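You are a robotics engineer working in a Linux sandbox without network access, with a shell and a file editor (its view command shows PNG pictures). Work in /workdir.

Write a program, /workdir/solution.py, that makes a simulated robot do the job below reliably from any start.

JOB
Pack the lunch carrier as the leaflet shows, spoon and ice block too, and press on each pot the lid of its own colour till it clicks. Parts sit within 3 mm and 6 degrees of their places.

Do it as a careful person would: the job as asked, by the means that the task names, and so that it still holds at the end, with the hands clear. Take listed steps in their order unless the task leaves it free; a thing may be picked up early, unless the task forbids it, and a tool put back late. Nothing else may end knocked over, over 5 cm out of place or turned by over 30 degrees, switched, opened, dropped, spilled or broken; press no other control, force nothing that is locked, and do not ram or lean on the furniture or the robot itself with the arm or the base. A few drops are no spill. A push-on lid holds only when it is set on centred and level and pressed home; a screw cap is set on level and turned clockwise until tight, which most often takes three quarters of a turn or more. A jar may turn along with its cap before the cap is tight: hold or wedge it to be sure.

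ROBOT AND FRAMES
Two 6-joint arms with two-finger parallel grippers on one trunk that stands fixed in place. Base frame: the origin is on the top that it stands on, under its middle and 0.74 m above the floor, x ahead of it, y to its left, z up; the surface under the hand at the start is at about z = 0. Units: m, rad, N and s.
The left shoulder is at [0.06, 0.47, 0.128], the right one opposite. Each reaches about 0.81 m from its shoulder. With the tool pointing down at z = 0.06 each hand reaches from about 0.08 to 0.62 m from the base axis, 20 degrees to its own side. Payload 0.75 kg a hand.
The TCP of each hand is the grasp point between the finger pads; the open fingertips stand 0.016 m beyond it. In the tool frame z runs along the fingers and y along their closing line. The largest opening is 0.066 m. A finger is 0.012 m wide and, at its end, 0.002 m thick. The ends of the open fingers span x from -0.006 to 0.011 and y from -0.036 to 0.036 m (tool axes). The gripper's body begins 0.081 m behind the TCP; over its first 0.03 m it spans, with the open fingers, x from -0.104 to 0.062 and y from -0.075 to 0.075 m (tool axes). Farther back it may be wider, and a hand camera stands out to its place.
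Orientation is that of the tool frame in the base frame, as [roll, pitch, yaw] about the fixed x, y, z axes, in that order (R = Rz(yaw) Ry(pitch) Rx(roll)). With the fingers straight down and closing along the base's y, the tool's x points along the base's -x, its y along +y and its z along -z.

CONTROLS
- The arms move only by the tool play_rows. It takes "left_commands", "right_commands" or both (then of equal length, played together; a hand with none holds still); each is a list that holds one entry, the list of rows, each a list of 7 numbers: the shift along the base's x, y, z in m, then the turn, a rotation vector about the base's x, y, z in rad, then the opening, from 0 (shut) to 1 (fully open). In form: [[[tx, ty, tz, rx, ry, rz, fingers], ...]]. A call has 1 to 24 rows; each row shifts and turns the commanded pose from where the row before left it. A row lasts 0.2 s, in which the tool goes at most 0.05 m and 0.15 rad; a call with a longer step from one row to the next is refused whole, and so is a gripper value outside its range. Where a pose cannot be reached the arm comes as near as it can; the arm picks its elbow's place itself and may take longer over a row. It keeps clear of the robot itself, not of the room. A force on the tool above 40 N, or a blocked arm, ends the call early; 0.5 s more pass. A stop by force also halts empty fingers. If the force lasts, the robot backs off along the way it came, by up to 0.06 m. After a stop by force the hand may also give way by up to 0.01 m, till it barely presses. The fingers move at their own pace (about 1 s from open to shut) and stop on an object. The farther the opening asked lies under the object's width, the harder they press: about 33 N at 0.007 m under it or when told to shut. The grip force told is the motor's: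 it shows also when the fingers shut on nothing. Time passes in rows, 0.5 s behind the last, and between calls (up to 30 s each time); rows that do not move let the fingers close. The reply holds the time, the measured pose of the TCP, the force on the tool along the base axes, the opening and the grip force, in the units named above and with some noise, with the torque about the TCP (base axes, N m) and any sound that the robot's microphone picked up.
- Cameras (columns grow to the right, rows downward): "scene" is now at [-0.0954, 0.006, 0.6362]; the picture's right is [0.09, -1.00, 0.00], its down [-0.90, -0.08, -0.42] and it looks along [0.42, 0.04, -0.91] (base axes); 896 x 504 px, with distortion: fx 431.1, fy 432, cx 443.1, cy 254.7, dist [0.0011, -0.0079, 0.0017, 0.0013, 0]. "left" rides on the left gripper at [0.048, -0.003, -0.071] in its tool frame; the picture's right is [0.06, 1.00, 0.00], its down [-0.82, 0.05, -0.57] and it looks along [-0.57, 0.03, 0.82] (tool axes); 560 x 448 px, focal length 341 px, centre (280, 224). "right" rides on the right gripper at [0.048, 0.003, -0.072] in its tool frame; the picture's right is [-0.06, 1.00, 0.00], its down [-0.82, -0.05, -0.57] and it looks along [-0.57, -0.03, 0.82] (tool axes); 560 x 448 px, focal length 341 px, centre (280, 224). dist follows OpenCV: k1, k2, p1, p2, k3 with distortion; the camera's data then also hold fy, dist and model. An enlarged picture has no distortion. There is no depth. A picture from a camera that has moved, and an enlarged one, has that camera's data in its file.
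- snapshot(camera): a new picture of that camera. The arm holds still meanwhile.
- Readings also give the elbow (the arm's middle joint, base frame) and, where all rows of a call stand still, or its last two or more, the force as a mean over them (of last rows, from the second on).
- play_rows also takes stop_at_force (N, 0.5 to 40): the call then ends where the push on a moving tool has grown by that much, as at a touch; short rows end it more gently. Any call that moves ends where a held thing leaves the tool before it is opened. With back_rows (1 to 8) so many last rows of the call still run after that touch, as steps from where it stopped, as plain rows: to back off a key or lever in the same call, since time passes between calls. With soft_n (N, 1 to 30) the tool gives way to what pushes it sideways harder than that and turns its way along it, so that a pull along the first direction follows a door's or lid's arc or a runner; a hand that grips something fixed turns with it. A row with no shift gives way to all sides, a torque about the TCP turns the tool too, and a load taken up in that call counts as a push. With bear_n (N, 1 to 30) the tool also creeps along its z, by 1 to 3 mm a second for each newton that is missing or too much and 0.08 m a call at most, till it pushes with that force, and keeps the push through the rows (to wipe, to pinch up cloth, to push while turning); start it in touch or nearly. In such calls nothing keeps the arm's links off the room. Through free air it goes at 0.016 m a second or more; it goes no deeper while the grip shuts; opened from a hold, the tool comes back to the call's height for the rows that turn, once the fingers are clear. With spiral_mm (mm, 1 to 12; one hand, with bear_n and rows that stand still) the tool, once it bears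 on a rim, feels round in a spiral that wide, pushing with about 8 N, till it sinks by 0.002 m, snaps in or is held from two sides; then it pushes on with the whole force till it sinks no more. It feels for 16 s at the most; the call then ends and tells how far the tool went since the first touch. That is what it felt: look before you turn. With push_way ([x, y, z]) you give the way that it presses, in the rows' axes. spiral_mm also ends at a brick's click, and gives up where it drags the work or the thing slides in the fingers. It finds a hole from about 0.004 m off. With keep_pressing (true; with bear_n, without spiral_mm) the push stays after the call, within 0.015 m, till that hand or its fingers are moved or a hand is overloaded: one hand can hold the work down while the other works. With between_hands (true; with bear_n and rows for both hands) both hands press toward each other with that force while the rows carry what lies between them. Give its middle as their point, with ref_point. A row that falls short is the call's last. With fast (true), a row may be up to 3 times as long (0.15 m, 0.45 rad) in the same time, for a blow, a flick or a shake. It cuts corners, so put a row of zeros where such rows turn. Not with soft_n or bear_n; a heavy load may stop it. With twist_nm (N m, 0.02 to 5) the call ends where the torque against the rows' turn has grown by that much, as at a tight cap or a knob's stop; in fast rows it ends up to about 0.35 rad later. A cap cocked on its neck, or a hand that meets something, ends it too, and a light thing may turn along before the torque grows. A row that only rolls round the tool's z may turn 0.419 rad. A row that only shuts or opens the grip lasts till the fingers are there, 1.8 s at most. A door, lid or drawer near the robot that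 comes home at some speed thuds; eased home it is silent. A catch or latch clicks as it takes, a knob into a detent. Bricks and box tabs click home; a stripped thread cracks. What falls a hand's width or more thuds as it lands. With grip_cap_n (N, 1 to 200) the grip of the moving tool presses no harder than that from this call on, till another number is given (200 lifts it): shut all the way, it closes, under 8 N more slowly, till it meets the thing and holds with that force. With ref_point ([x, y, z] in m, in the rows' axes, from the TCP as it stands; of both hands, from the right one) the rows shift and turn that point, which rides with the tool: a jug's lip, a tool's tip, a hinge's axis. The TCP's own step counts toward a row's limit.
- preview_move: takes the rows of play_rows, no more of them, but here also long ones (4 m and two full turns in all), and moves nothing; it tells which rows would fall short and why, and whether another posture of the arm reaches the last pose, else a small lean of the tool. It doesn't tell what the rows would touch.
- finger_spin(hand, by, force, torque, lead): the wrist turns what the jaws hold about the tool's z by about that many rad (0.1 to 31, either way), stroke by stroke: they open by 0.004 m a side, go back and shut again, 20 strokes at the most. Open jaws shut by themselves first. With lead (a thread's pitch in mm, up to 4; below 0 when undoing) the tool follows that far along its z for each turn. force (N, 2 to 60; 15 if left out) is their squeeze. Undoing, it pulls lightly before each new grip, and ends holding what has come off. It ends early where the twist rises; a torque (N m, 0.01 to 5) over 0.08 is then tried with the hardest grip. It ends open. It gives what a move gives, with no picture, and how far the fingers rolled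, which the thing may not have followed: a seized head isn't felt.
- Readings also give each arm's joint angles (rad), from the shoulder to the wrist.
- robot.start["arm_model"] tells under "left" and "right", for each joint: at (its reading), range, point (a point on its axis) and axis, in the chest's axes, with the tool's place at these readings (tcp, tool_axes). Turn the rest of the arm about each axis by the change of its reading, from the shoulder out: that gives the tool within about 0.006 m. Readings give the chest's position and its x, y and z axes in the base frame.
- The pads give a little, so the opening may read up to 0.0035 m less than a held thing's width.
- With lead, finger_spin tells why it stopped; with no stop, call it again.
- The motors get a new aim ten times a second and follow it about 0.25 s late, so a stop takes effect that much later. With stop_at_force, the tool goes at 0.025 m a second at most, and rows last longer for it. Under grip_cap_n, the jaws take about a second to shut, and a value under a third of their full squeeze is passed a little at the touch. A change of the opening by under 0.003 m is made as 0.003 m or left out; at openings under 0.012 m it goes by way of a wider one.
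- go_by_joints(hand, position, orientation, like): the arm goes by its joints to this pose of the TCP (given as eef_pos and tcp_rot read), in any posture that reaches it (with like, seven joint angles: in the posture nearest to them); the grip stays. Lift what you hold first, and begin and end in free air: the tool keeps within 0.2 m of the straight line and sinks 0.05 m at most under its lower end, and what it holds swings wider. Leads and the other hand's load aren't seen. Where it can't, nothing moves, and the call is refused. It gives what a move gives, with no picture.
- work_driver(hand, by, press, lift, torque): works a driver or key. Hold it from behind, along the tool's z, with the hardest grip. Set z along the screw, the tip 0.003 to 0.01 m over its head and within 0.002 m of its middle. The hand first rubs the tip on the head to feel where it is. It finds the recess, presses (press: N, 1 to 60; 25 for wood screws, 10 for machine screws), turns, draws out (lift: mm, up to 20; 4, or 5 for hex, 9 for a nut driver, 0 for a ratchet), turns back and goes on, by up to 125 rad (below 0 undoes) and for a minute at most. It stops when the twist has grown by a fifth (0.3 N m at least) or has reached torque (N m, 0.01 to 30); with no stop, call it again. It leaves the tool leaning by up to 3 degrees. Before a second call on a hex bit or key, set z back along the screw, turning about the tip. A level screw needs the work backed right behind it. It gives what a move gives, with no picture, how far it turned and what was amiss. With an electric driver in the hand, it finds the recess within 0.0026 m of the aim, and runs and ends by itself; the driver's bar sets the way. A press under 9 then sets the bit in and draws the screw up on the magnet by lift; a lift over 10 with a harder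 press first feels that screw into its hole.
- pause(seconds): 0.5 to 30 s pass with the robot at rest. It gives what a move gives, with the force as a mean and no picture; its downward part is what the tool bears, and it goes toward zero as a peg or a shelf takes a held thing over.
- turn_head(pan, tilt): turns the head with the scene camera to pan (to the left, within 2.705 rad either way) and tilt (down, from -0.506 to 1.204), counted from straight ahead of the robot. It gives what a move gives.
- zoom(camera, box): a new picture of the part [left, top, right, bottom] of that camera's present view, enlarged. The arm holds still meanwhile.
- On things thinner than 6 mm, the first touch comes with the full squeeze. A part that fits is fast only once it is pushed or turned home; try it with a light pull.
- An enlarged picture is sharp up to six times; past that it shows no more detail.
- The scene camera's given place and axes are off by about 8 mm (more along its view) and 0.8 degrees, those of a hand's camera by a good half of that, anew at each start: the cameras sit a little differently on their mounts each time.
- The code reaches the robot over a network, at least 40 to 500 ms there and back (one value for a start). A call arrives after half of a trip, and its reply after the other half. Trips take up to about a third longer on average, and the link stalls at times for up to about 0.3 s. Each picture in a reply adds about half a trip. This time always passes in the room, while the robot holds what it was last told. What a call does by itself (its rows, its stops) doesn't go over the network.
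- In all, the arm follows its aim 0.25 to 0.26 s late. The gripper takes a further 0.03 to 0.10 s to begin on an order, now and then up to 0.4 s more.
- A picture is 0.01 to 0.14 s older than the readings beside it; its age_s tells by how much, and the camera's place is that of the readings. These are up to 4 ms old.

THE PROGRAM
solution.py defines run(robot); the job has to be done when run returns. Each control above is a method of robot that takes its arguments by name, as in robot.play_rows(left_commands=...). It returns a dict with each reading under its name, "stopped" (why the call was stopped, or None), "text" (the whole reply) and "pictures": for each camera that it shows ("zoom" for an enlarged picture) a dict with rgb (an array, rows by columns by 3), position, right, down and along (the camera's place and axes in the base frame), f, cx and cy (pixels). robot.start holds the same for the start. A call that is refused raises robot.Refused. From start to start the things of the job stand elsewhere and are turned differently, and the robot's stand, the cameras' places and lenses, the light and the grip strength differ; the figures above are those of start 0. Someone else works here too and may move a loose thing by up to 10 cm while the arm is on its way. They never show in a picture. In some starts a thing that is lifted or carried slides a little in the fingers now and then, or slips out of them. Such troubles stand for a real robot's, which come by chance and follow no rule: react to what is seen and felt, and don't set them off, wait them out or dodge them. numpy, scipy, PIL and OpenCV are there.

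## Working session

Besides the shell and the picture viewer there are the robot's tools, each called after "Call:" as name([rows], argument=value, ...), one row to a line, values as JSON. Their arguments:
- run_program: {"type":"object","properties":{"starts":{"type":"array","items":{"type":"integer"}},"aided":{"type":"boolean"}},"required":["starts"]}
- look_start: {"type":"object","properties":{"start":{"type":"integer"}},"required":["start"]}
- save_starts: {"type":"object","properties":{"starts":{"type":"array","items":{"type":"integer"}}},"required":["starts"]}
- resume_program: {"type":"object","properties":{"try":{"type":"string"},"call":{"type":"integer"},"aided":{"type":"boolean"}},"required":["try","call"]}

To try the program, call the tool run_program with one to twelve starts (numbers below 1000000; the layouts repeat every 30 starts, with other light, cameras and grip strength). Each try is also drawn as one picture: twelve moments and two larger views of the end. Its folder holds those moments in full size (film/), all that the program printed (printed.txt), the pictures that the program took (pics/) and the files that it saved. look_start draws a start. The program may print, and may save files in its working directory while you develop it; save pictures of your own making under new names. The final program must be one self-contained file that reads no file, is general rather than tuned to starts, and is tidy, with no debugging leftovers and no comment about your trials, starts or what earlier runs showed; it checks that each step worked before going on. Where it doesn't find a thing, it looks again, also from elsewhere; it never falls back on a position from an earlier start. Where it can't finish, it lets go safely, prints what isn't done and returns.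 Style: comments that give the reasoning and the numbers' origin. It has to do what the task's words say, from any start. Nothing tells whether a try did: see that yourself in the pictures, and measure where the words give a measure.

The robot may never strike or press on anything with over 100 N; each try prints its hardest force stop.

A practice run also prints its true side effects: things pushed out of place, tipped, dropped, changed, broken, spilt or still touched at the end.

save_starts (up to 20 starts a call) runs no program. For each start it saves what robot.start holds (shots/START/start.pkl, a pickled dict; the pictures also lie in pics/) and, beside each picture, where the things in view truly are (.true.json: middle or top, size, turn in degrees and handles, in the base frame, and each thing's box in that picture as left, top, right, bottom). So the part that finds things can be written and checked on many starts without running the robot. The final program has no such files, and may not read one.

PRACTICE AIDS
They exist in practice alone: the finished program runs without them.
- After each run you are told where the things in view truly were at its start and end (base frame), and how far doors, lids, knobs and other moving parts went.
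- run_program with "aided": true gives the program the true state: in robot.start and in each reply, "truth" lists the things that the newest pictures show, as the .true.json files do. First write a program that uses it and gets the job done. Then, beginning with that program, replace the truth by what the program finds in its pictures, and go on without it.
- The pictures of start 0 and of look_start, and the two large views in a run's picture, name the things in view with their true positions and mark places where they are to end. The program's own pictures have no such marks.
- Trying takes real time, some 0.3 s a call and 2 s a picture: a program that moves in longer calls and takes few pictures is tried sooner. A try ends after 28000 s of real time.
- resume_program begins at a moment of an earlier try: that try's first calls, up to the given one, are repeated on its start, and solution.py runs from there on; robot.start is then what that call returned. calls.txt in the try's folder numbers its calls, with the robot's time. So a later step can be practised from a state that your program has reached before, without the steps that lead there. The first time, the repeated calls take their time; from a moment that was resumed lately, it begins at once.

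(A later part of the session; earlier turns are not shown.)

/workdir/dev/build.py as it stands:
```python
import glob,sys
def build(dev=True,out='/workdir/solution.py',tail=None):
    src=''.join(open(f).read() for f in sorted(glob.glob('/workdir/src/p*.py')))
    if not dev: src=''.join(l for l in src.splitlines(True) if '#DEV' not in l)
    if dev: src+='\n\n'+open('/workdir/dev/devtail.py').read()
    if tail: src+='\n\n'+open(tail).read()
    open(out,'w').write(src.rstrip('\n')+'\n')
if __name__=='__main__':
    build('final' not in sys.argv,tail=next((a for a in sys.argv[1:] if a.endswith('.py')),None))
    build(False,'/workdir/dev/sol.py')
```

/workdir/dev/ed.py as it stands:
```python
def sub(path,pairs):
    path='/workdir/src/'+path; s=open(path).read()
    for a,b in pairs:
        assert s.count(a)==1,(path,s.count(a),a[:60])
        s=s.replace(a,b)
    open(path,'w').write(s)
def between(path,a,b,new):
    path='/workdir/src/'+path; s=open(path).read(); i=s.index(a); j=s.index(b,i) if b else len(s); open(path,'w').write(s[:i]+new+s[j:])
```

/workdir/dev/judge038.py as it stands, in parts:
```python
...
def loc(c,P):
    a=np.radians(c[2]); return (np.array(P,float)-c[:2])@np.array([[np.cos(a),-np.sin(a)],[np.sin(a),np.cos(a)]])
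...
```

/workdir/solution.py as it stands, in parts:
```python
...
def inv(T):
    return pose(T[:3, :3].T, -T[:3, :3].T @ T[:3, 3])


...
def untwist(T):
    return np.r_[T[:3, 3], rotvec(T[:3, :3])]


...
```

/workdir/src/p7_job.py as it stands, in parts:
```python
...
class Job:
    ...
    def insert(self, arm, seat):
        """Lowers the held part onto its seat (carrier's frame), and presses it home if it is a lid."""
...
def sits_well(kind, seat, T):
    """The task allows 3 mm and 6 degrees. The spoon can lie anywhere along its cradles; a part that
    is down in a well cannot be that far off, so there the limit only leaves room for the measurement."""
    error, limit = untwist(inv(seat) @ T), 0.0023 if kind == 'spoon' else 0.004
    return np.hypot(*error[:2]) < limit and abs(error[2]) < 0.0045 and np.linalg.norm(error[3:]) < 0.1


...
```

```bash
cd /workdir && python - <<'E'
import sys; sys.path.insert(0,'/workdir/dev')
from ed import *
sub('p7_job.py',[('''    """The task allows 3 mm and 6 degrees. The spoon can lie anywhere along its cradles; a part that
    is down in a well cannot be that far off, so there the limit only leaves room for the measurement."""
    error, limit = untwist(inv(seat) @ T), 0.0023 if kind == 'spoon' else 0.004
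''','''    """The task allows 3 mm and 6 degrees. The spoon can lie anywhere along its cradles, so 1 mm of that is
    kept for the measurement's error. A well leaves under 3 mm of play: there it is enough that the part is in."""
    error, limit = untwist(inv(seat) @ T), 0.002 if kind == 'spoon' else 0.004
''')])
E
python dev/build.py final && python -m py_compile solution.py && awk 'length>120' solution.py | wc -l && diff solution.py dev/bak/final_038.py; md5sum solution.py; cp solution.py dev/bak/final_039.py
```

```text
0
1931,1933c1931,1933
<     """The task allows 3 mm and 6 degrees. The spoon can lie anywhere along its cradles, so 1 mm of that is
<     kept for the measurement's error. A well leaves under 3 mm of play: there it is enough that the part is in."""
<     error, limit = untwist(inv(seat) @ T), 0.002 if kind == 'spoon' else 0.004
---
>     """The task allows 3 mm and 6 degrees. The spoon can lie anywhere along its cradles; a part that
>     is down in a well cannot be that far off, so there the limit only leaves room for the measurement."""
>     error, limit = untwist(inv(seat) @ T), 0.0023 if kind == 'spoon' else 0.004
9198e77765b19b5f1402d988ba07065a  solution.py
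```

Call:
run_program(starts=[282,283,284,285,286,287,288,289,290,291,292,293], aided=false)

```text
start 282: the program ran to its end; ended at 722 s after 400 calls; force stops 0; side effects: none; picture: runs/039_start282/film.png
truly, at the start (base frame, m): lunch carrier middle [0.315, 0.063, 0.014], turned 90.0 degrees; carrot pot middle [0.061, 0.266, 0.022], turned -126.0 degrees; pea pot middle [0.124, 0.165, 0.022], turned 133.0 degrees; plum pot middle [0.239, 0.296, 0.022], turned 4.0 degrees; mango pot middle [0.29, 0.53, 0.022], turned -178.0 degrees; beetroot pot middle [0.419, 0.406, 0.022], turned -151.0 degrees; ice block middle [0.339, 0.352, 0.032], turned -6.0 degrees; feeding spoon middle [0.208, -0.342, 0.006], turned -7.0 degrees; orange pot lid middle [0.289, -0.194, 0.007], turned 176.0 degrees; green pot lid middle [0.133, -0.191, 0.007], turned -96.0 degrees; purple pot lid middle [0.546, -0.095, 0.007], turned -173.0 degrees; yellow pot lid middle [0.101, -0.027, 0.007], turned -12.0 degrees; red pot lid middle [0.367, -0.198, 0.007], turned -4.0 degrees; leaflet middle [0.586, 0.213, 0.133], turned -85.0 degrees
truly, at the end (base frame, m): lunch carrier middle [0.315, 0.064, 0.014], turned 90.0 degrees; carrot pot middle [0.253, -0.015, 0.032], turned -90.0 degrees; pea pot middle [0.254, 0.063, 0.032], turned 90.0 degrees; plum pot middle [0.254, 0.143, 0.032], turned -90.0 degrees; mango pot middle [0.334, -0.016, 0.032], turned -1.0 degrees; beetroot pot middle [0.335, 0.064, 0.032], turned 179.0 degrees; ice block middle [0.334, 0.143, 0.042], turned -91.0 degrees; feeding spoon middle [0.397, 0.057, 0.024], turned 89.0 degrees; orange pot lid middle [0.253, -0.015, 0.052], turned -90.0 degrees; green pot lid middle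 [0.254, 0.063, 0.052], turned -90.0 degrees; purple pot lid middle [0.254, 0.143, 0.052], turned -90.0 degrees; yellow pot lid middle [0.334, -0.016, 0.052], turned -1.0 degrees; red pot lid middle [0.335, 0.064, 0.052], turned -1.0 degrees; leaflet middle [0.586, 0.213, 0.133], turned -85.0 degrees
the yellow lid has moved
the pink spoon does not sit in its place
The carrier is packed.

start 283: the program ran to its end; ended at 638 s after 402 calls; force stops 0; side effects: none; picture: runs/039_start283/film.png
truly, at the start (base frame, m): lunch carrier middle [0.253, -0.066, 0.014], turned -90.0 degrees; carrot pot middle [0.076, 0.296, 0.022], turned 130.0 degrees; pea pot middle [0.296, 0.383, 0.022], turned -90.0 degrees; plum pot middle [0.147, 0.109, 0.022], turned 120.0 degrees; mango pot middle [0.178, 0.266, 0.022], turned 90.0 degrees; beetroot pot middle [0.371, 0.239, 0.022], turned 21.0 degrees; ice block middle [0.399, 0.044, 0.032], turned -20.0 degrees; feeding spoon middle [0.471, -0.327, 0.006], turned 23.0 degrees; orange pot lid middle [0.345, -0.245, 0.007], turned -27.0 degrees; green pot lid middle [0.109, -0.289, 0.007], turned -151.0 degrees; purple pot lid middle [0.096, -0.049, 0.007], turned 105.0 degrees; yellow pot lid middle [0.289, -0.446, 0.007], turned 25.0 degrees; red pot lid middle [0.254, -0.347, 0.007], turned 5.0 degrees
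truly, at the end (base frame, m): lunch carrier middle [0.254, -0.066, 0.014], turned -90.0 degrees; carrot pot middle [0.315, 0.015, 0.032], turned 90.0 degrees; pea pot middle [0.315, -0.066, 0.032], turned -89.0 degrees; plum pot middle [0.314, -0.146, 0.032], turned 90.0 degrees; mango pot middle [0.233, 0.013, 0.032], turned 90.0 degrees; beetroot pot middle [0.235, -0.065, 0.032], turned 1.0 degrees; ice block middle [0.236, -0.147, 0.042], turned -89.0 degrees; feeding spoon middle [0.171, -0.06, 0.024], turned -90.0 degrees; orange pot lid middle [0.315, 0.015, 0.052], turned 0.0 degrees; green pot lid middle [0.315, -0.066, 0.052], turned -179.0 degrees; purple pot lid middle [0.314, -0.146, 0.052], turned -180.0 degrees; yellow pot lid middle [0.233, 0.013, 0.052], turned 91.0 degrees; red pot lid middle [0.235, -0.065, 0.052], turned 90.0 degrees
stopped in row 7 (right hand): the held thing left the tool; the commanded pose is now the measured one
the orange lid has moved
the pink spoon does not sit in its place
The carrier is packed.

start 284: the program ran to its end; ended at 677 s after 337 calls; force stops 0; side effects: none; picture: runs/039_start284/film.png
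truly, at the start (base frame, m): lunch carrier middle [0.306, 0.0, 0.014], turned -90.0 degrees; carrot pot middle [0.245, 0.265, 0.022], turned 35.0 degrees; pea pot middle [0.326, 0.176, 0.022], turned 45.0 degrees; plum pot middle [0.425, 0.351, 0.022], turned -17.0 degrees; mango pot middle [0.125, -0.008, 0.022], turned 176.0 degrees; beetroot pot middle [0.351, 0.278, 0.022], turned 175.0 degrees; ice block middle [0.146, 0.318, 0.032], turned -110.0 degrees; feeding spoon middle [0.429, -0.394, 0.006], turned -87.0 degrees; orange pot lid middle [0.393, -0.233, 0.007], turned 39.0 degrees; green pot lid middle [0.181, -0.361, 0.007], turned -78.0 degrees; purple pot lid middle [0.321, -0.351, 0.007], turned -56.0 degrees; yellow pot lid middle [0.297, -0.223, 0.007], turned 90.0 degrees; red pot lid middle [0.552, -0.351, 0.007], turned -50.0 degrees; leaflet middle [0.572, 0.014, 0.133], turned -88.0 degrees
truly, at the end (base frame, m): lunch carrier middle [0.306, 0.001, 0.014], turned -90.0 degrees; carrot pot middle [0.368, 0.081, 0.032], turned 0.0 degrees; pea pot middle [0.368, 0.002, 0.032], turned 0.0 degrees; plum pot middle [0.367, -0.079, 0.032], turned 91.0 degrees; mango pot middle [0.288, 0.08, 0.032], turned -179.0 degrees; beetroot pot middle [0.287, 0.001, 0.032], turned 90.0 degrees; ice block middle [0.287, -0.08, 0.042], turned 90.0 degrees; feeding spoon middle [0.223, 0.005, 0.024], turned -90.0 degrees; orange pot lid middle [0.368, 0.081, 0.052], turned 0.0 degrees; green pot lid middle [0.368, 0.002, 0.052], turned 180.0 degrees; purple pot lid middle [0.367, -0.079, 0.052], turned 1.0 degrees; yellow pot lid middle [0.288, 0.08, 0.052], turned -179.0 degrees; red pot lid middle [0.287, 0.001, 0.052], turned 0.0 degrees
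The carrier is packed.

start 285: the program ran to its end; ended at 695 s after 370 calls; force stops 0; side effects: none; picture: runs/039_start285/film.png
truly, at the start (base frame, m): lunch carrier middle [0.209, 0.069, 0.014], turned -92.0 degrees; carrot pot middle [0.41, 0.271, 0.022], turned 140.0 degrees; pea pot middle [0.262, 0.26, 0.022], turned 16.0 degrees; plum pot middle [0.368, 0.149, 0.022], turned -46.0 degrees; mango pot middle [0.2, 0.381, 0.022], turned 26.0 degrees; beetroot pot middle [0.376, 0.422, 0.022], turned -51.0 degrees; ice block middle [0.331, 0.503, 0.032], turned 178.0 degrees; feeding spoon middle [0.468, -0.291, 0.006], turned 11.0 degrees; orange pot lid middle [0.415, -0.169, 0.007], turned 89.0 degrees; green pot lid middle [0.177, -0.163, 0.007], turned -100.0 degrees; purple pot lid middle [0.455, -0.091, 0.007], turned 88.0 degrees; yellow pot lid middle [0.187, -0.31, 0.007], turned 72.0 degrees; red pot lid middle [0.412, 0.019, 0.007], turned 165.0 degrees; leaflet middle [0.613, 0.171, 0.133], turned -91.0 degrees
truly, at the end (base frame, m): lunch carrier middle [0.21, 0.069, 0.014], turned -92.0 degrees; carrot pot middle [0.272, 0.147, 0.032], turned 88.0 degrees; pea pot middle [0.27, 0.067, 0.032], turned -2.0 degrees; plum pot middle [0.268, -0.013, 0.032], turned -92.0 degrees; mango pot middle [0.193, 0.15, 0.032], turned -2.0 degrees; beetroot pot middle [0.191, 0.069, 0.032], turned -92.0 degrees; ice block middle [0.189, -0.01, 0.042], turned 89.0 degrees; feeding spoon middle [0.127, 0.078, 0.024], turned -91.0 degrees; orange pot lid middle [0.272, 0.147, 0.052], turned -92.0 degrees; green pot lid middle [0.27, 0.067, 0.052], turned -92.0 degrees; purple pot lid middle [0.268, -0.013, 0.052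], turned 88.0 degrees; yellow pot lid middle [0.193, 0.15, 0.052], turned -2.0 degrees; red pot lid middle [0.191, 0.069, 0.052], turned 88.0 degrees
The carrier is packed.

start 286: the program ran to its end; ended at 694 s after 392 calls; force stops 1, the hardest at 42 N; side effects: none; picture: runs/039_start286/film.png
truly, at the start (base frame, m): lunch carrier middle [0.326, 0.029, 0.014], turned -93.0 degrees; carrot pot middle [0.232, 0.223, 0.022], turned -26.0 degrees; pea pot middle [0.41, 0.428, 0.022], turned -31.0 degrees; plum pot middle [0.134, 0.161, 0.022], turned 127.0 degrees; mango pot middle [0.376, 0.256, 0.022], turned -14.0 degrees; beetroot pot middle [0.17, 0.369, 0.022], turned -122.0 degrees; ice block middle [0.266, 0.322, 0.032], turned 96.0 degrees; feeding spoon middle [0.428, -0.341, 0.006], turned -41.0 degrees; orange pot lid middle [0.331, -0.148, 0.007], turned -85.0 degrees; green pot lid middle [0.221, -0.236, 0.007], turned 101.0 degrees; purple pot lid middle [0.31, -0.239, 0.007], turned 154.0 degrees; yellow pot lid middle [0.108, -0.119, 0.007], turned -106.0 degrees; red pot lid middle [0.433, -0.182, 0.007], turned -146.0 degrees; leaflet middle [0.6, 0.013, 0.133], turned -87.0 degrees
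truly, at the end (base frame, m): lunch carrier middle [0.327, 0.03, 0.014], turned -93.0 degrees; carrot pot middle [0.393, 0.106, 0.032], turned -3.0 degrees; pea pot middle [0.389, 0.026, 0.032], turned -3.0 degrees; plum pot middle [0.383, -0.054, 0.032], turned -93.0 degrees; mango pot middle [0.312, 0.111, 0.032], turned -93.0 degrees; beetroot pot middle [0.309, 0.032, 0.032], turned 177.0 degrees; ice block middle [0.305, -0.048, 0.042], turned -93.0 degrees; feeding spoon middle [0.243, 0.041, 0.024], turned -93.0 degrees; orange pot lid middle [0.393, 0.106, 0.052], turned 87.0 degrees; green pot lid middle [0.389, 0.026, 0.052], turned 87.0 degrees; purple pot lid middle [0.383, -0.054, 0.052], turned 177.0 degrees; yellow pot lid middle [0.312, 0.111, 0.052], turned 87.0 degrees; red pot lid middle [0.309, 0.032, 0.052], turned -93.0 degrees
the orange pot has moved
The carrier is packed.

start 287: the program ran to its end; ended at 776 s after 386 calls; force stops 0; side effects: none; picture: runs/039_start287/film.png
truly, at the start (base frame, m): lunch carrier middle [0.207, -0.028, 0.014], turned -167.0 degrees; carrot pot middle [0.26, 0.166, 0.022], turned -148.0 degrees; pea pot middle [0.32, 0.374, 0.022], turned -119.0 degrees; plum pot middle [0.315, 0.252, 0.022], turned 156.0 degrees; mango pot middle [0.447, 0.273, 0.022], turned 170.0 degrees; beetroot pot middle [0.452, 0.117, 0.022], turned -93.0 degrees; ice block middle [0.206, 0.276, 0.032], turned 119.0 degrees; feeding spoon middle [0.386, -0.391, 0.006], turned -111.0 degrees; orange pot lid middle [0.349, -0.214, 0.007], turned -101.0 degrees; green pot lid middle [0.212, -0.298, 0.007], turned 88.0 degrees; purple pot lid middle [0.431, -0.084, 0.007], turned 79.0 degrees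; yellow pot lid middle [0.437, -0.184, 0.007], turned 53.0 degrees; red pot lid middle [0.535, -0.31, 0.007], turned 172.0 degrees; leaflet middle [0.596, 0.019, 0.133], turned -89.0 degrees
truly, at the end (base frame, m): lunch carrier middle [0.207, -0.027, 0.014], turned -167.0 degrees; carrot pot middle [0.299, -0.068, 0.032], turned -167.0 degrees; pea pot middle [0.221, -0.085, 0.032], turned -167.0 degrees; plum pot middle [0.143, -0.106, 0.032], turned 103.0 degrees; mango pot middle [0.28, 0.009, 0.032], turned -167.0 degrees; beetroot pot middle [0.203, -0.008, 0.032], turned -77.0 degrees; ice block middle [0.124, -0.026, 0.042], turned -167.0 degrees; feeding spoon middle [0.194, 0.054, 0.024], turned -167.0 degrees; orange pot lid middle [0.299, -0.068, 0.052], turned -77.0 degrees; green pot lid middle [0.221, -0.085, 0.052], turned 103.0 degrees; purple pot lid middle [0.143, -0.106, 0.052], turned 103.0 degrees; yellow pot lid middle [0.28, 0.009, 0.052], turned 103.0 degrees; red pot lid middle [0.203, -0.008, 0.052], turned -77.0 degrees
stopped in row 12 (left hand): the held thing left the tool; the commanded pose is now the measured one
The carrier is packed.

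start 288: the program ran to its end; ended at 670 s after 411 calls; force stops 0; side effects: none; picture: runs/039_start288/film.png
truly, at the start (base frame, m): lunch carrier middle [0.276, 0.046, 0.014], turned -92.0 degrees; carrot pot middle [0.421, 0.277, 0.022], turned 169.0 degrees; pea pot middle [0.067, 0.163, 0.022], turned 98.0 degrees; plum pot middle [0.339, 0.247, 0.022], turned 61.0 degrees; mango pot middle [0.223, 0.41, 0.022], turned 145.0 degrees; beetroot pot middle [0.453, 0.4, 0.022], turned -110.0 degrees; ice block middle [0.261, 0.269, 0.032], turned -24.0 degrees; feeding spoon middle [0.359, -0.304, 0.006], turned -101.0 degrees; orange pot lid middle [0.309, -0.136, 0.007], turned -73.0 degrees; green pot lid middle [0.207, -0.29, 0.007], turned -11.0 degrees; purple pot lid middle [0.499, -0.316, 0.007], turned -76.0 degrees; yellow pot lid middle [0.195, -0.165, 0.007], turned 31.0 degrees; red pot lid middle [0.463, -0.141, 0.007], turned 1.0 degrees; leaflet middle [0.612, 0.029, 0.133], turned -89.0 degrees
truly, at the end (base frame, m): lunch carrier middle [0.276, 0.046, 0.014], turned -92.0 degrees; carrot pot middle [0.34, 0.125, 0.032], turned 88.0 degrees; pea pot middle [0.337, 0.043, 0.032], turned 88.0 degrees; plum pot middle [0.333, -0.037, 0.032], turned -2.0 degrees; mango pot middle [0.26, 0.127, 0.032], turned 87.0 degrees; beetroot pot middle [0.258, 0.047, 0.032], turned 179.0 degrees; ice block middle [0.254, -0.032, 0.042], turned -92.0 degrees; feeding spoon middle [0.194, 0.056, 0.024], turned -92.0 degrees; orange pot lid middle [0.34, 0.125, 0.052], turned -2.0 degrees; green pot lid middle [0.337, 0.043, 0.052], turned -2.0 degrees; purple pot lid middle [0.333, -0.037, 0.052], turned -2.0 degrees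; yellow pot lid middle [0.26, 0.127, 0.052], turned -3.0 degrees; red pot lid middle [0.258, 0.047, 0.052], turned -92.0 degrees
stopped in row 4 (right hand): the held thing left the tool; the commanded pose is now the measured one
the pink spoon does not sit in its place
The carrier is packed.

start 289: the program ran to its end; ended at 802 s after 403 calls; force stops 0; side effects: none; picture: runs/039_start289/film.png
truly, at the start (base frame, m): lunch carrier middle [0.232, 0.074, 0.014], turned -11.0 degrees; carrot pot middle [-0.024, 0.243, 0.022], turned -105.0 degrees; pea pot middle [0.278, 0.477, 0.022], turned -2.0 degrees; plum pot middle [0.039, 0.327, 0.022], turned 4.0 degrees; mango pot middle [0.358, 0.393, 0.022], turned 13.0 degrees; beetroot pot middle [0.256, 0.265, 0.022], turned 128.0 degrees; ice block middle [0.122, 0.283, 0.032], turned 71.0 degrees; feeding spoon middle [0.399, -0.239, 0.006], turned -151.0 degrees; orange pot lid middle [0.115, -0.132, 0.007], turned 79.0 degrees; green pot lid middle [0.369, -0.356, 0.007], turned 90.0 degrees; purple pot lid middle [0.235, -0.124, 0.007], turned 168.0 degrees; yellow pot lid middle [0.261, -0.319, 0.007], turned 76.0 degrees; red pot lid middle [0.174, -0.235, 0.007], turned 30.0 degrees; leaflet middle [0.546, 0.04, 0.133], turned -90.0 degrees
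truly, at the end (base frame, m): lunch carrier middle [0.232, 0.074, 0.014], turned -11.0 degrees; carrot pot middle [0.165, 0.149, 0.032], turned -101.0 degrees; pea pot middle [0.244, 0.133, 0.032], turned -101.0 degrees; plum pot middle [0.322, 0.118, 0.032], turned 80.0 degrees; mango pot middle [0.149, 0.07, 0.032], turned -101.0 degrees; beetroot pot middle [0.229, 0.056, 0.032], turned 79.0 degrees; ice block middle [0.307, 0.04, 0.042], turned 169.0 degrees; feeding spoon middle [0.21, -0.006, 0.024], turned -11.0 degrees; orange pot lid middle [0.165, 0.149, 0.052], turned 79.0 degrees; green pot lid middle [0.244, 0.133, 0.052], turned 79.0 degrees; purple pot lid middle [0.322, 0.118, 0.052], turned 79.0 degrees; yellow pot lid middle [0.149, 0.07, 0.052], turned 79.0 degrees; red pot lid middle [0.229, 0.056, 0.052], turned 79.0 degrees
the pink spoon does not sit in its place
The carrier is packed.

start 290: the program ran to its end; ended at 588 s after 369 calls; force stops 0; side effects: none; picture: runs/039_start290/film.png
truly, at the start (base frame, m): lunch carrier middle [0.345, -0.055, 0.014], turned -4.0 degrees; carrot pot middle [0.125, 0.266, 0.022], turned 80.0 degrees; pea pot middle [0.241, 0.208, 0.022], turned -143.0 degrees; plum pot middle [0.144, 0.028, 0.022], turned -18.0 degrees; mango pot middle [0.248, 0.114, 0.022], turned 124.0 degrees; beetroot pot middle [0.42, 0.119, 0.022], turned 133.0 degrees; ice block middle [0.568, 0.184, 0.032], turned 74.0 degrees; feeding spoon middle [0.382, -0.484, 0.006], turned -131.0 degrees; orange pot lid middle [0.147, -0.354, 0.007], turned 142.0 degrees; green pot lid middle [0.182, -0.224, 0.007], turned -97.0 degrees; purple pot lid middle [0.317, -0.325, 0.007], turned -151.0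 degrees; yellow pot lid middle [0.442, -0.233, 0.007], turned 1.0 degrees; red pot lid middle [0.143, -0.108, 0.007], turned -85.0 degrees; leaflet middle [0.608, -0.118, 0.133], turned -92.0 degrees
truly, at the end (base frame, m): lunch carrier middle [0.345, -0.055, 0.014], turned -4.0 degrees; carrot pot middle [0.268, 0.01, 0.032], turned 86.0 degrees; pea pot middle [0.348, 0.005, 0.032], turned -94.0 degrees; plum pot middle [0.429, 0.001, 0.032], turned -94.0 degrees; mango pot middle [0.263, -0.069, 0.032], turned -94.0 degrees; beetroot pot middle [0.344, -0.074, 0.032], turned 86.0 degrees; ice block middle [0.423, -0.08, 0.042], turned -4.0 degrees; feeding spoon middle [0.333, -0.137, 0.024], turned -4.0 degrees; orange pot lid middle [0.268, 0.01, 0.052], turned 86.0 degrees; green pot lid middle [0.348, 0.005, 0.052], turned 176.0 degrees; purple pot lid middle [0.429, 0.001, 0.052], turned 86.0 degrees; yellow pot lid middle [0.263, -0.069, 0.052], turned -4.0 degrees; red pot lid middle [0.344, -0.074, 0.052], turned -94.0 degrees
the pink spoon does not sit in its place
The carrier is packed.

start 291: the program ran to its end; ended at 623 s after 375 calls; force stops 0; side effects: none; picture: runs/039_start291/film.png
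truly, at the start (base frame, m): lunch carrier middle [0.364, -0.045, 0.014], turned -91.0 degrees; carrot pot middle [0.242, 0.189, 0.022], turned -5.0 degrees; pea pot middle [0.144, 0.104, 0.022], turned -114.0 degrees; plum pot middle [0.208, 0.294, 0.022], turned 34.0 degrees; mango pot middle [0.356, 0.228, 0.022], turned -104.0 degrees; beetroot pot middle [0.476, 0.236, 0.022], turned -171.0 degrees; ice block middle [0.353, 0.154, 0.032], turned -61.0 degrees; feeding spoon middle [0.546, -0.368, 0.006], turned 93.0 degrees; orange pot lid middle [0.439, -0.247, 0.007], turned 121.0 degrees; green pot lid middle [0.124, -0.153, 0.007], turned -132.0 degrees; purple pot lid middle [0.419, -0.359, 0.007], turned -79.0 degrees; yellow pot lid middle [0.06, -0.249, 0.007], turned 137.0 degrees; red pot lid middle [0.298, -0.302, 0.007], turned 112.0 degrees; leaflet middle [0.593, -0.053, 0.133], turned -90.0 degrees
truly, at the end (base frame, m): lunch carrier middle [0.364, -0.044, 0.014], turned -91.0 degrees; carrot pot middle [0.426, 0.036, 0.032], turned 179.0 degrees; pea pot middle [0.426, -0.044, 0.032], turned -91.0 degrees; plum pot middle [0.423, -0.126, 0.032], turned -1.0 degrees; mango pot middle [0.346, 0.035, 0.032], turned -91.0 degrees; beetroot pot middle [0.346, -0.044, 0.032], turned 89.0 degrees; ice block middle [0.343, -0.125, 0.042], turned -91.0 degrees; feeding spoon middle [0.281, -0.038, 0.024], turned -91.0 degrees; orange pot lid middle [0.426, 0.036, 0.052], turned 179.0 degrees; green pot lid middle [0.426, -0.044, 0.052], turned -91.0 degrees; purple pot lid middle [0.423, -0.126, 0.052], turned -1.0 degrees; yellow pot lid middle [0.346, 0.035, 0.052], turned -1.0 degrees; red pot lid middle [0.346, -0.044, 0.052], turned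 179.0 degrees
The carrier is packed.

start 292: the program ran to its end; ended at 585 s after 371 calls; force stops 0; side effects: none; picture: runs/039_start292/film.png
truly, at the start (base frame, m): lunch carrier middle [0.306, 0.0, 0.014], turned -90.0 degrees; carrot pot middle [0.17, 0.174, 0.022], turned -77.0 degrees; pea pot middle [0.259, 0.218, 0.022], turned -88.0 degrees; plum pot middle [0.456, -0.046, 0.022], turned -87.0 degrees; mango pot middle [0.047, 0.169, 0.022], turned -84.0 degrees; beetroot pot middle [0.363, 0.386, 0.022], turned 82.0 degrees; ice block middle [0.087, 0.252, 0.032], turned 150.0 degrees; feeding spoon middle [0.352, -0.364, 0.006], turned -43.0 degrees; orange pot lid middle [0.143, 0.014, 0.007], turned -108.0 degrees; green pot lid middle [0.271, -0.25, 0.007], turned -18.0 degrees; purple pot lid middle [0.097, -0.108, 0.007], turned 152.0 degrees; yellow pot lid middle [0.171, -0.333, 0.007], turned 175.0 degrees; red pot lid middle [0.152, -0.232, 0.007], turned 7.0 degrees; leaflet middle [0.604, -0.017, 0.133], turned -89.0 degrees
truly, at the end (base frame, m): lunch carrier middle [0.306, 0.0, 0.014], turned -90.0 degrees; carrot pot middle [0.366, 0.081, 0.032], turned -90.0 degrees; pea pot middle [0.368, 0.001, 0.032], turned -90.0 degrees; plum pot middle [0.367, -0.081, 0.032], turned 180.0 degrees; mango pot middle [0.288, 0.08, 0.032], turned -90.0 degrees; beetroot pot middle [0.288, 0.001, 0.032], turned 0.0 degrees; ice block middle [0.288, -0.079, 0.042], turned -90.0 degrees; feeding spoon middle [0.224, 0.007, 0.024], turned -90.0 degrees; orange pot lid middle [0.366, 0.081, 0.052], turned -90.0 degrees; green pot lid middle [0.368, 0.001, 0.052], turned 0.0 degrees; purple pot lid middle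 [0.367, -0.081, 0.052], turned 180.0 degrees; yellow pot lid middle [0.288, 0.08, 0.052], turned 0.0 degrees; red pot lid middle [0.288, 0.001, 0.052], turned 0.0 degrees
the pink spoon has moved
stopped in row 9 (left hand): the held thing left the tool; the commanded pose is now the measured one
The carrier is packed.

start 293: the program ran to its end; ended at 600 s after 363 calls; force stops 0; side effects: none; picture: runs/039_start293/film.png
truly, at the start (base frame, m): lunch carrier middle [0.325, -0.108, 0.014], turned -90.0 degrees; carrot pot middle [0.092, 0.241, 0.022], turned 39.0 degrees; pea pot middle [0.223, 0.27, 0.022], turned -133.0 degrees; plum pot middle [0.103, -0.173, 0.022], turned 157.0 degrees; mango pot middle [0.265, 0.096, 0.022], turned -137.0 degrees; beetroot pot middle [0.432, 0.068, 0.022], turned -102.0 degrees; ice block middle [0.303, 0.194, 0.032], turned 49.0 degrees; feeding spoon middle [0.474, -0.512, 0.006], turned 170.0 degrees; orange pot lid middle [0.242, -0.346, 0.007], turned -180.0 degrees; green pot lid middle [0.145, -0.062, 0.007], turned 37.0 degrees; purple pot lid middle [0.081, -0.285, 0.007], turned -178.0 degrees; yellow pot lid middle [0.214, -0.474, 0.007], turned 136.0 degrees; red pot lid middle [0.326, -0.394, 0.007], turned 28.0 degrees; leaflet middle [0.602, -0.079, 0.133], turned -93.0 degrees
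truly, at the end (base frame, m): lunch carrier middle [0.325, -0.108, 0.014], turned -90.0 degrees; carrot pot middle [0.385, -0.028, 0.032], turned -180.0 degrees; pea pot middle [0.386, -0.108, 0.032], turned -180.0 degrees; plum pot middle [0.386, -0.188, 0.032], turned 90.0 degrees; mango pot middle [0.305, -0.027, 0.032], turned -180.0 degrees; beetroot pot middle [0.306, -0.107, 0.032], turned -180.0 degrees; ice block middle [0.306, -0.189, 0.042], turned -91.0 degrees; feeding spoon middle [0.242, -0.102, 0.024], turned -89.0 degrees; orange pot lid middle [0.385, -0.028, 0.052], turned -90.0 degrees; green pot lid middle [0.386, -0.108, 0.052], turned 90.0 degrees; purple pot lid middle [0.386, -0.188, 0.052], turned 90.0 degrees; yellow pot lid middle [0.305, -0.027, 0.052], turned 0.0 degrees; red pot lid middle [0.306, -0.107, 0.052], turned 91.0 degrees
The carrier is packed.
```

```bash
cd /workdir && cat > dev/judge039.py <<'E'
"""end states as printed by the simulator (mm, degrees): carrier, five pots, ice, spoon"""
import numpy as np
from judge038 import W,loc
END={
282:[(315,64,90),(253,-15),(254,63),(254,143),(334,-16),(335,64),(334,143),(397,57)],
283:[(254,-66,-90),(315,15),(315,-66),(314,-146),(233,13),(235,-65),(236,-147),(171,-60)],
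284:[(306,1,-90),(368,81),(368,2),(367,-79),(288,80),(287,1),(287,-80),(223,5)],
285:[(210,69,-92),(272,147),(270,67),(268,-13),(193,150),(191,69),(189,-10),(127,78)],
286:[(327,30,-93),(393,106),(389,26),(383,-54),(312,111),(309,32),(305,-48),(243,41)],
287:[(207,-27,-167),(299,-68),(221,-85),(143,-106),(280,9),(203,-8),(124,-26),(194,54)],
288:[(276,46,-92),(340,125),(337,43),(333,-37),(260,127),(258,47),(254,-32),(194,56)],
289:[(232,74,-11),(165,149),(244,133),(322,118),(149,70),(229,56),(307,40),(210,-6)],
290:[(345,-55,-4),(268,10),(348,5),(429,1),(263,-69),(344,-74),(423,-80),(333,-137)],
291:[(364,-44,-91),(426,36),(426,-44),(423,-126),(346,35),(346,-44),(343,-125),(281,-38)],
292:[(306,0,-90),(366,81),(368,1),(367,-81),(288,80),(288,1),(288,-79),(224,7)],
293:[(325,-108,-90),(385,-28),(386,-108),(386,-188),(305,-27),(306,-107),(306,-189),(242,-102)]}
if __name__=='__main__':
    for s,r in END.items():
        e=loc(r[0],r[1:])-W; print(s,'pots/ice worst %.1f'%np.linalg.norm(e[:6],axis=1).max(),'spoon',e[6].round(1),'%.1f'%np.linalg.norm(e[6]))
E
cd dev && python judge039.py; cd ..; ls runs/039_start286; grep -n -i -E "force|stopp" runs/039_start286/calls.txt | grep -v -i "stop_at_force" | head; head -c 600 runs/039_start286/calls.txt
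```

```text
282 pots/ice worst 1.4 spoon [-1.  1.] 1.4
283 pots/ice worst 2.2 spoon [-0.  0.] 0.0
284 pots/ice worst 1.4 spoon [2. 0.] 2.0
285 pots/ice worst 1.8 spoon [-0.1 -0.3] 0.3
286 pots/ice worst 1.5 spoon [-0.6 -1.5] 1.6
287 pots/ice worst 1.6 spoon [0.4 1.2] 1.2
288 pots/ice worst 1.5 spoon [-1.1  0.7] 1.3
289 pots/ice worst 1.0 spoon [-0.3  0.3] 0.4
290 pots/ice worst 2.0 spoon [-0.3  0.4] 0.4
291 pots/ice worst 1.5 spoon [ 1.4 -0.1] 1.5
292 pots/ice worst 1.4 spoon [-1.  1.] 1.4
293 pots/ice worst 1.4 spoon [-0.  0.] 0.0
calls.txt
film
film.png
pics
printed.txt
solution.py
1 3.9 s play_rows
2 8.6 s play_rows
3 9.9 s turn_head
4 10.1 s snapshot
5 11.5 s zoom
6 17.0 s play_rows
7 17.2 s snapshot
8 20.4 s play_rows
9 20.6 s snapshot
10 25.7 s play_rows
11 25.9 s snapshot
12 30.1 s play_rows
13 30.3 s snapshot
14 32.8 s play_rows
15 33.9 s play_rows
16 35.1 s play_rows
17 36.2 s play_rows
18 36.4 s snapshot
19 39.2 s play_rows
20 40.9 s play_rows
21 41.1 s snapshot
22 43.7 s play_rows
23 45.0 s play_rows
24 45.2 s snapshot
25 47.6 s play_rows
26 49.1 s play_rows
27 52.3 s play_rows
28 54.4 s play_rows
29 54.6 s snapshot
30 57.0 s play_rows
31 57.2 s snapshot
32 58.7
```

View /workdir/runs/039_start286/film.png

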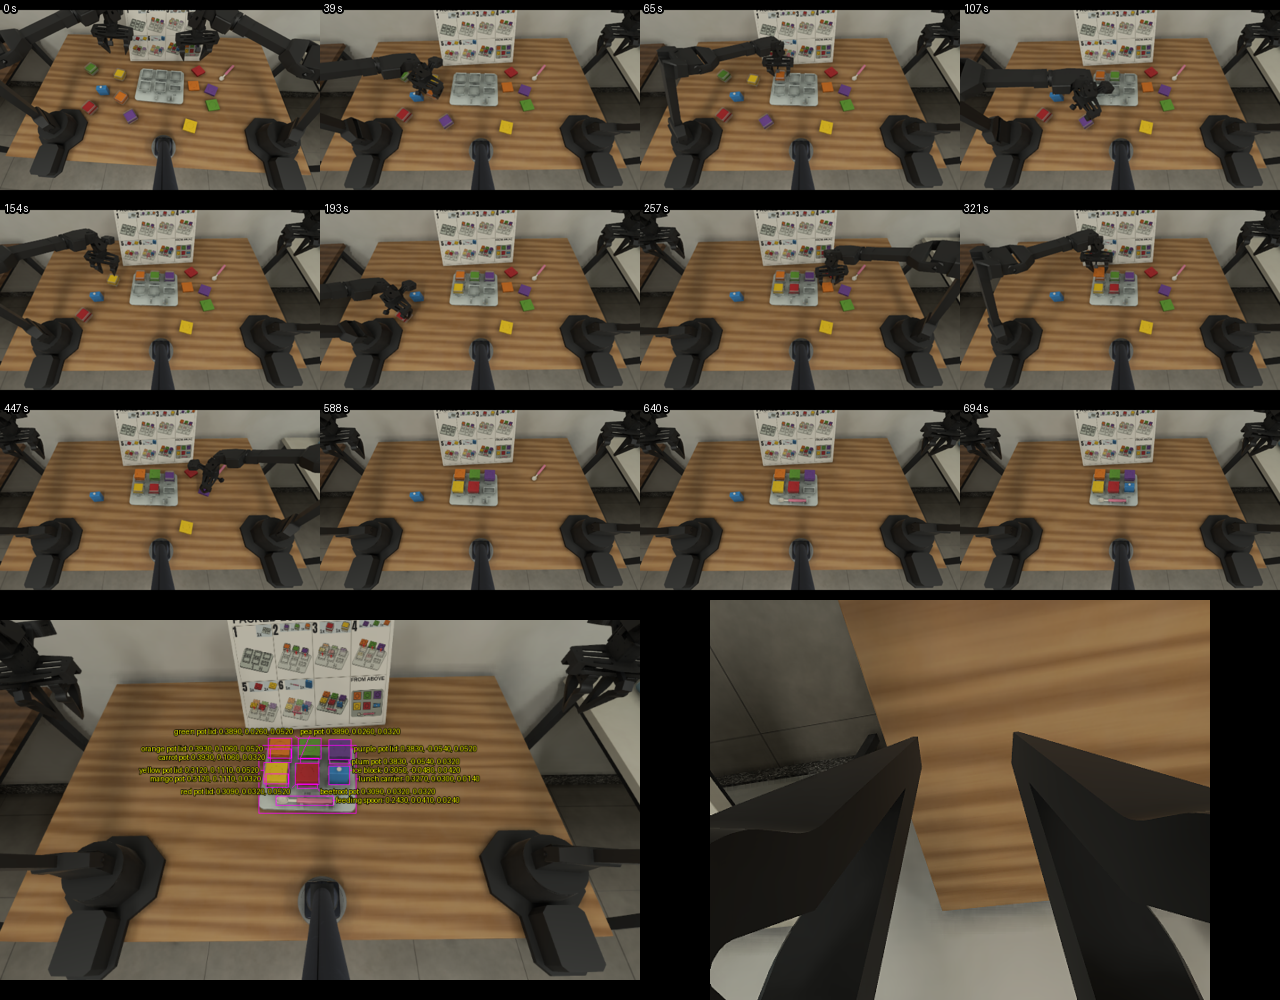

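```bash
cd /workdir && python - <<'E'
L=[l.split() for l in open('runs/039_start286/calls.txt')]
t0=0; out=[]
for l in L:
    t=float(l[1]); n=int(l[0])
    out.append(f"{n}:S" if l[3]=='snapshot' else f"{n}:Z" if l[3]=='zoom' else f"{t-t0:.1f}" if l[3]=='play_rows' else l[3]); t0=t
print(' '.join(out))
E
cat dev/resume.py | head -40; ls runs/039_start286/film | head -20
```

```text
3.9 4.7 turn_head 4:S 5:Z 5.5 7:S 3.2 9:S 5.1 11:S 4.2 13:S 2.5 1.1 1.2 1.1 18:S 2.8 1.7 21:S 2.6 1.3 24:S 2.4 1.5 3.2 2.1 29:S 2.4 31:S 1.5 1.1 2.0 1.7 1.3 2.9 38:S 3.9 40:S 3.2 1.3 43:S 2.5 1.3 3.1 4.0 48:S 2.3 50:S 1.5 1.1 1.4 1.1 1.1 2.5 1.3 2.7 59:S 3.2 61:S 2.8 1.1 64:S 2.4 1.9 3.1 5.6 3.1 70:S 2.3 72:S 1.7 1.1 1.7 1.4 1.7 1.3 1.7 2.2 1.3 1.4 1.3 2.4 85:S 5.2 87:S 2.9 1.2 90:S 2.5 1.6 3.1 3.5 95:S 2.6 97:S 2.1 1.1 2.5 1.3 2.7 103:S 4.0 105:S 2.6 1.1 108:S 2.4 1.9 2.9 3.5 113:S 1.7 115:S 1.5 2.1 118:S 1.5 1.2 2.2 1.5 1.3 1.3 1.3 3.0 127:S 6.0 turn_head 130:S 131:Z 13.5 133:S 3.5 135:S 3.5 137:S 2.5 1.9 140:S 2.4 1.1 1.1 144:S 2.0 1.5 3.1 3.8 149:S 2.7 2.3 1.3 2.3 154:S 2.1 5.5 1.5 5.6 1.3 1.7 161:S 2.6 1.4 164:S 1.9 1.9 3.1 3.7 169:S 2.0 171:S 1.7 1.5 174:S 1.5 1.1 1.2 2.1 1.3 1.4 1.3 1.3 1.4 1.3 2.5 186:S 4.8 4.6 1.7 190:S 2.9 1.1 193:S 1.9 1.9 3.1 2.9 198:S 2.1 200:S 2.0 1.3 203:S 1.5 1.5 1.1 1.2 1.5 1.3 1.4 1.7 1.4 1.3 1.3 1.3 1.4 1.3 1.3 1.3 1.4 1.3 1.3 1.3 1.3 1.3 2.5 227:S 5.4 4.9 230:S 2.1 2.1 1.3 1.3 1.4 1.3 1.3 1.4 1.3 1.3 1.3 1.4 1.3 2.3 1.9 246:S 5.3 4.0 1.7 250:S 2.9 1.1 253:S 2.3 1.3 3.1 2.4 258:S 1.3 260:S 1.5 1.6 1.1 1.3 1.6 1.5 1.3 1.4 1.3 1.3 2.3 272:S 5.1 5.5 1.9 1.5 277:S 2.5 1.5 1.1 281:S 2.1 1.8 3.2 5.5 5.3 287:S 2.2 289:S 2.3 1.1 1.8 1.4 1.1 1.3 1.3 1.4 2.5 299:S 5.1 3.9 1.8 303:S 2.3 1.3 306:S 2.0 2.2 3.1 2.7 311:S 1.7 313:S 1.5 1.5 316:S 2.0 1.1 1.4 1.8 1.3 1.6 1.1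 1.3 1.4 1.3 1.3 1.3 1.3 1.3 2.8 332:S 5.5 turn_head 335:S 336:Z 6.0 4.5 1.7 340:S 2.9 1.1 343:S 2.0 1.6 3.1 4.1 348:S 2.1 350:S 1.6 2.1 353:S 2.0 1.1 1.6 1.3 2.3 359:S 1.6 5.5 turn_head 363:S 364:Z 4.2 366:S 2.3 1.1 369:S 2.6 1.5 3.2 5.5 5.6 0.9 376:S 2.3 378:S 2.0 2.2 381:S 2.3 1.1 2.1 1.4 1.3 2.7 388:S 5.9 turn_head 391:S 392:Z
"""resume.py RUN CALL [exp.py] : solution.py that restores the job's state logged at CALL (a mark, else a view) and goes on"""
import sys; sys.path.insert(0,'/workdir/dev')
import pickle,base64,build
from show import rundir
L=pickle.load(open(rundir(sys.argv[1])+'/log.pkl','rb')); n=int(sys.argv[2])
st=[e[-1] for e in L if e[0]=='mark' and e[1]==n] or [e[-1] for e in L if e[0]=='view' and e[1]==n]
start=next((e[2] for e in L if e[0]=='start0'),L[0][2])
blob=base64.b64encode(pickle.dumps((start,st[-1]))).decode()
t=f'''
import base64 as _b64
def _run(robot):
    robot.start,s=_pk.loads(_b64.b64decode("{blob}")); _LOG.append(('start0',0,robot.start))
    job=restore(Job(robot),s); experiment(job)
def experiment(job): job.do()
'''+(open(sys.argv[3]).read() if len(sys.argv)>3 else '')
open('/tmp/tail.py','w').write(t); build.build(True,tail='/tmp/tail.py')
00_0s.png
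01_39s.png
02_65s.png
03_107s.png
04_154s.png
05_193s.png
06_257s.png
07_321s.png
08_447s.png
09_588s.png
10_640s.png
11_694s.png
```

```bash
cd /workdir && cp solution.py dev/bak/final_039.py && cat > solution.py <<'E'
def run(robot):
    s = robot.start
    print({k: s.get(k) for k in ('stopped', 'heard', 'left_contact_force', 'right_contact_force', 'left_eef_pos', 'right_eef_pos', 'left_width', 'right_width')})
E
```

```text
(no output)
```

Call:
resume_program(try="039_start286", call=211)

```text
start 286: the program ran to its end; ended at 377 s after 0 calls; force stops 0; side effects: lc lid pea is still touched; picture: runs/040_start286/film.png
truly, at the start (base frame, m): lunch carrier middle [0.326, 0.029, 0.014], turned -93.0 degrees; carrot pot middle [0.232, 0.223, 0.022], turned -26.0 degrees; pea pot middle [0.41, 0.428, 0.022], turned -31.0 degrees; plum pot middle [0.134, 0.161, 0.022], turned 127.0 degrees; mango pot middle [0.376, 0.256, 0.022], turned -14.0 degrees; beetroot pot middle [0.17, 0.369, 0.022], turned -122.0 degrees; ice block middle [0.266, 0.322, 0.032], turned 96.0 degrees; feeding spoon middle [0.428, -0.341, 0.006], turned -41.0 degrees; orange pot lid middle [0.331, -0.148, 0.007], turned -85.0 degrees; green pot lid middle [0.221, -0.236, 0.007], turned 101.0 degrees; purple pot lid middle [0.31, -0.239, 0.007], turned 154.0 degrees; yellow pot lid middle [0.108, -0.119, 0.007], turned -106.0 degrees; red pot lid middle [0.433, -0.182, 0.007], turned -146.0 degrees; leaflet middle [0.6, 0.013, 0.133], turned -87.0 degrees
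truly, at the end (base frame, m): lunch carrier middle [0.326, 0.029, 0.014], turned -93.0 degrees; carrot pot middle [0.392, 0.105, 0.032], turned -3.0 degrees; pea pot middle [0.387, 0.026, 0.032], turned -3.0 degrees; plum pot middle [0.382, -0.053, 0.032], turned -93.0 degrees; mango pot middle [0.31, 0.111, 0.032], turned -93.0 degrees; beetroot pot middle [0.307, 0.03, 0.032], turned 177.0 degrees; ice block middle [0.266, 0.322, 0.032], turned 96.0 degrees; feeding spoon middle [0.428, -0.341, 0.006], turned -41.0 degrees; orange pot lid middle [0.392, 0.105, 0.052], turned 87.0 degrees; green pot lid middle [0.387, 0.028, 0.056], turned 87.0 degrees; purple pot lid middle [0.31, -0.239, 0.007], turned 154.0 degrees; yellow pot lid middle [0.108, -0.119, 0.007], turned -106.0 degrees; red pot lid middle [0.433, -0.182, 0.007], turned -146.0 degrees; leaflet middle [0.6, 0.013, 0.133], turned -87.0 degrees
{'stopped': "stopped in row 4 (right hand): the force on the tool changed by as much as was asked; the commanded pose now lies on the row's line, as far along as the tool got", 'heard': None, 'left_contact_force': [0.4, 0.6, 0.5], 'right_contact_force': [2.6, 2.8, 3.3], 'left_eef_pos': [0.3328, 0.4991, 0.2511], 'right_eef_pos': [0.3872, 0.0279, 0.0728], 'left_width': 0.0661, 'right_width': 0.0552}
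```

Call:
resume_program(try="039_start286", call=223)

```text
start 286: the program ran to its end; ended at 392 s after 0 calls; force stops 0; side effects: lc lid pea is still touched; picture: runs/041_start286/film.png
truly, at the start (base frame, m): lunch carrier middle [0.326, 0.029, 0.014], turned -93.0 degrees; carrot pot middle [0.232, 0.223, 0.022], turned -26.0 degrees; pea pot middle [0.41, 0.428, 0.022], turned -31.0 degrees; plum pot middle [0.134, 0.161, 0.022], turned 127.0 degrees; mango pot middle [0.376, 0.256, 0.022], turned -14.0 degrees; beetroot pot middle [0.17, 0.369, 0.022], turned -122.0 degrees; ice block middle [0.266, 0.322, 0.032], turned 96.0 degrees; feeding spoon middle [0.428, -0.341, 0.006], turned -41.0 degrees; orange pot lid middle [0.331, -0.148, 0.007], turned -85.0 degrees; green pot lid middle [0.221, -0.236, 0.007], turned 101.0 degrees; purple pot lid middle [0.31, -0.239, 0.007], turned 154.0 degrees; yellow pot lid middle [0.108, -0.119, 0.007], turned -106.0 degrees; red pot lid middle [0.433, -0.182, 0.007], turned -146.0 degrees; leaflet middle [0.6, 0.013, 0.133], turned -87.0 degrees
truly, at the end (base frame, m): lunch carrier middle [0.326, 0.03, 0.014], turned -93.0 degrees; carrot pot middle [0.392, 0.106, 0.032], turned -3.0 degrees; pea pot middle [0.388, 0.028, 0.032], turned -3.0 degrees; plum pot middle [0.383, -0.053, 0.032], turned -93.0 degrees; mango pot middle [0.311, 0.112, 0.032], turned -93.0 degrees; beetroot pot middle [0.308, 0.03, 0.032], turned 177.0 degrees; ice block middle [0.266, 0.322, 0.032], turned 96.0 degrees; feeding spoon middle [0.428, -0.341, 0.006], turned -41.0 degrees; orange pot lid middle [0.392, 0.106, 0.052], turned 87.0 degrees; green pot lid middle [0.389, 0.031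, 0.055], turned 87.0 degrees; purple pot lid middle [0.31, -0.239, 0.007], turned 154.0 degrees; yellow pot lid middle [0.108, -0.119, 0.007], turned -106.0 degrees; red pot lid middle [0.433, -0.182, 0.007], turned -146.0 degrees; leaflet middle [0.6, 0.013, 0.133], turned -87.0 degrees
{'stopped': None, 'heard': None, 'left_contact_force': [0.1, 0.5, 0.1], 'right_contact_force': [-11.1, -18.9, 31.4], 'left_eef_pos': [0.333, 0.4991, 0.251], 'right_eef_pos': [0.3887, 0.0306, 0.0707], 'left_width': 0.0661, 'right_width': 0.0552}
```

Call:
resume_program(try="039_start286", call=243)

```text
start 286: the program ran to its end; ended at 427 s after 0 calls; force stops 1, the hardest at 42 N; side effects: lc lid pea is still touched; picture: runs/042_start286/film.png
truly, at the start (base frame, m): lunch carrier middle [0.326, 0.029, 0.014], turned -93.0 degrees; carrot pot middle [0.232, 0.223, 0.022], turned -26.0 degrees; pea pot middle [0.41, 0.428, 0.022], turned -31.0 degrees; plum pot middle [0.134, 0.161, 0.022], turned 127.0 degrees; mango pot middle [0.376, 0.256, 0.022], turned -14.0 degrees; beetroot pot middle [0.17, 0.369, 0.022], turned -122.0 degrees; ice block middle [0.266, 0.322, 0.032], turned 96.0 degrees; feeding spoon middle [0.428, -0.341, 0.006], turned -41.0 degrees; orange pot lid middle [0.331, -0.148, 0.007], turned -85.0 degrees; green pot lid middle [0.221, -0.236, 0.007], turned 101.0 degrees; purple pot lid middle [0.31, -0.239, 0.007], turned 154.0 degrees; yellow pot lid middle [0.108, -0.119, 0.007], turned -106.0 degrees; red pot lid middle [0.433, -0.182, 0.007], turned -146.0 degrees; leaflet middle [0.6, 0.013, 0.133], turned -87.0 degrees
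truly, at the end (base frame, m): lunch carrier middle [0.327, 0.03, 0.014], turned -93.0 degrees; carrot pot middle [0.393, 0.106, 0.032], turned -3.0 degrees; pea pot middle [0.389, 0.026, 0.032], turned -3.0 degrees; plum pot middle [0.383, -0.053, 0.032], turned -93.0 degrees; mango pot middle [0.311, 0.111, 0.032], turned -93.0 degrees; beetroot pot middle [0.308, 0.03, 0.032], turned 177.0 degrees; ice block middle [0.266, 0.322, 0.032], turned 96.0 degrees; feeding spoon middle [0.428, -0.341, 0.006], turned -41.0 degrees; orange pot lid middle [0.393, 0.106, 0.052], turned 87.0 degrees; green pot lid middle [0.388, 0.026, 0.052], turned 87.0 degrees; purple pot lid middle [0.31, -0.239, 0.007], turned 154.0 degrees; yellow pot lid middle [0.108, -0.119, 0.007], turned -106.0 degrees; red pot lid middle [0.433, -0.182, 0.007], turned -146.0 degrees; leaflet middle [0.6, 0.013, 0.133], turned -87.0 degrees
{'stopped': None, 'heard': None, 'left_contact_force': [-5.1, 6.6, 0.8], 'right_contact_force': [2.1, -0.6, 0.3], 'left_eef_pos': [0.3841, 0.0228, 0.0765], 'right_eef_pos': [0.3264, -0.4972, 0.2516], 'left_width': 0.0, 'right_width': 0.0661}
```

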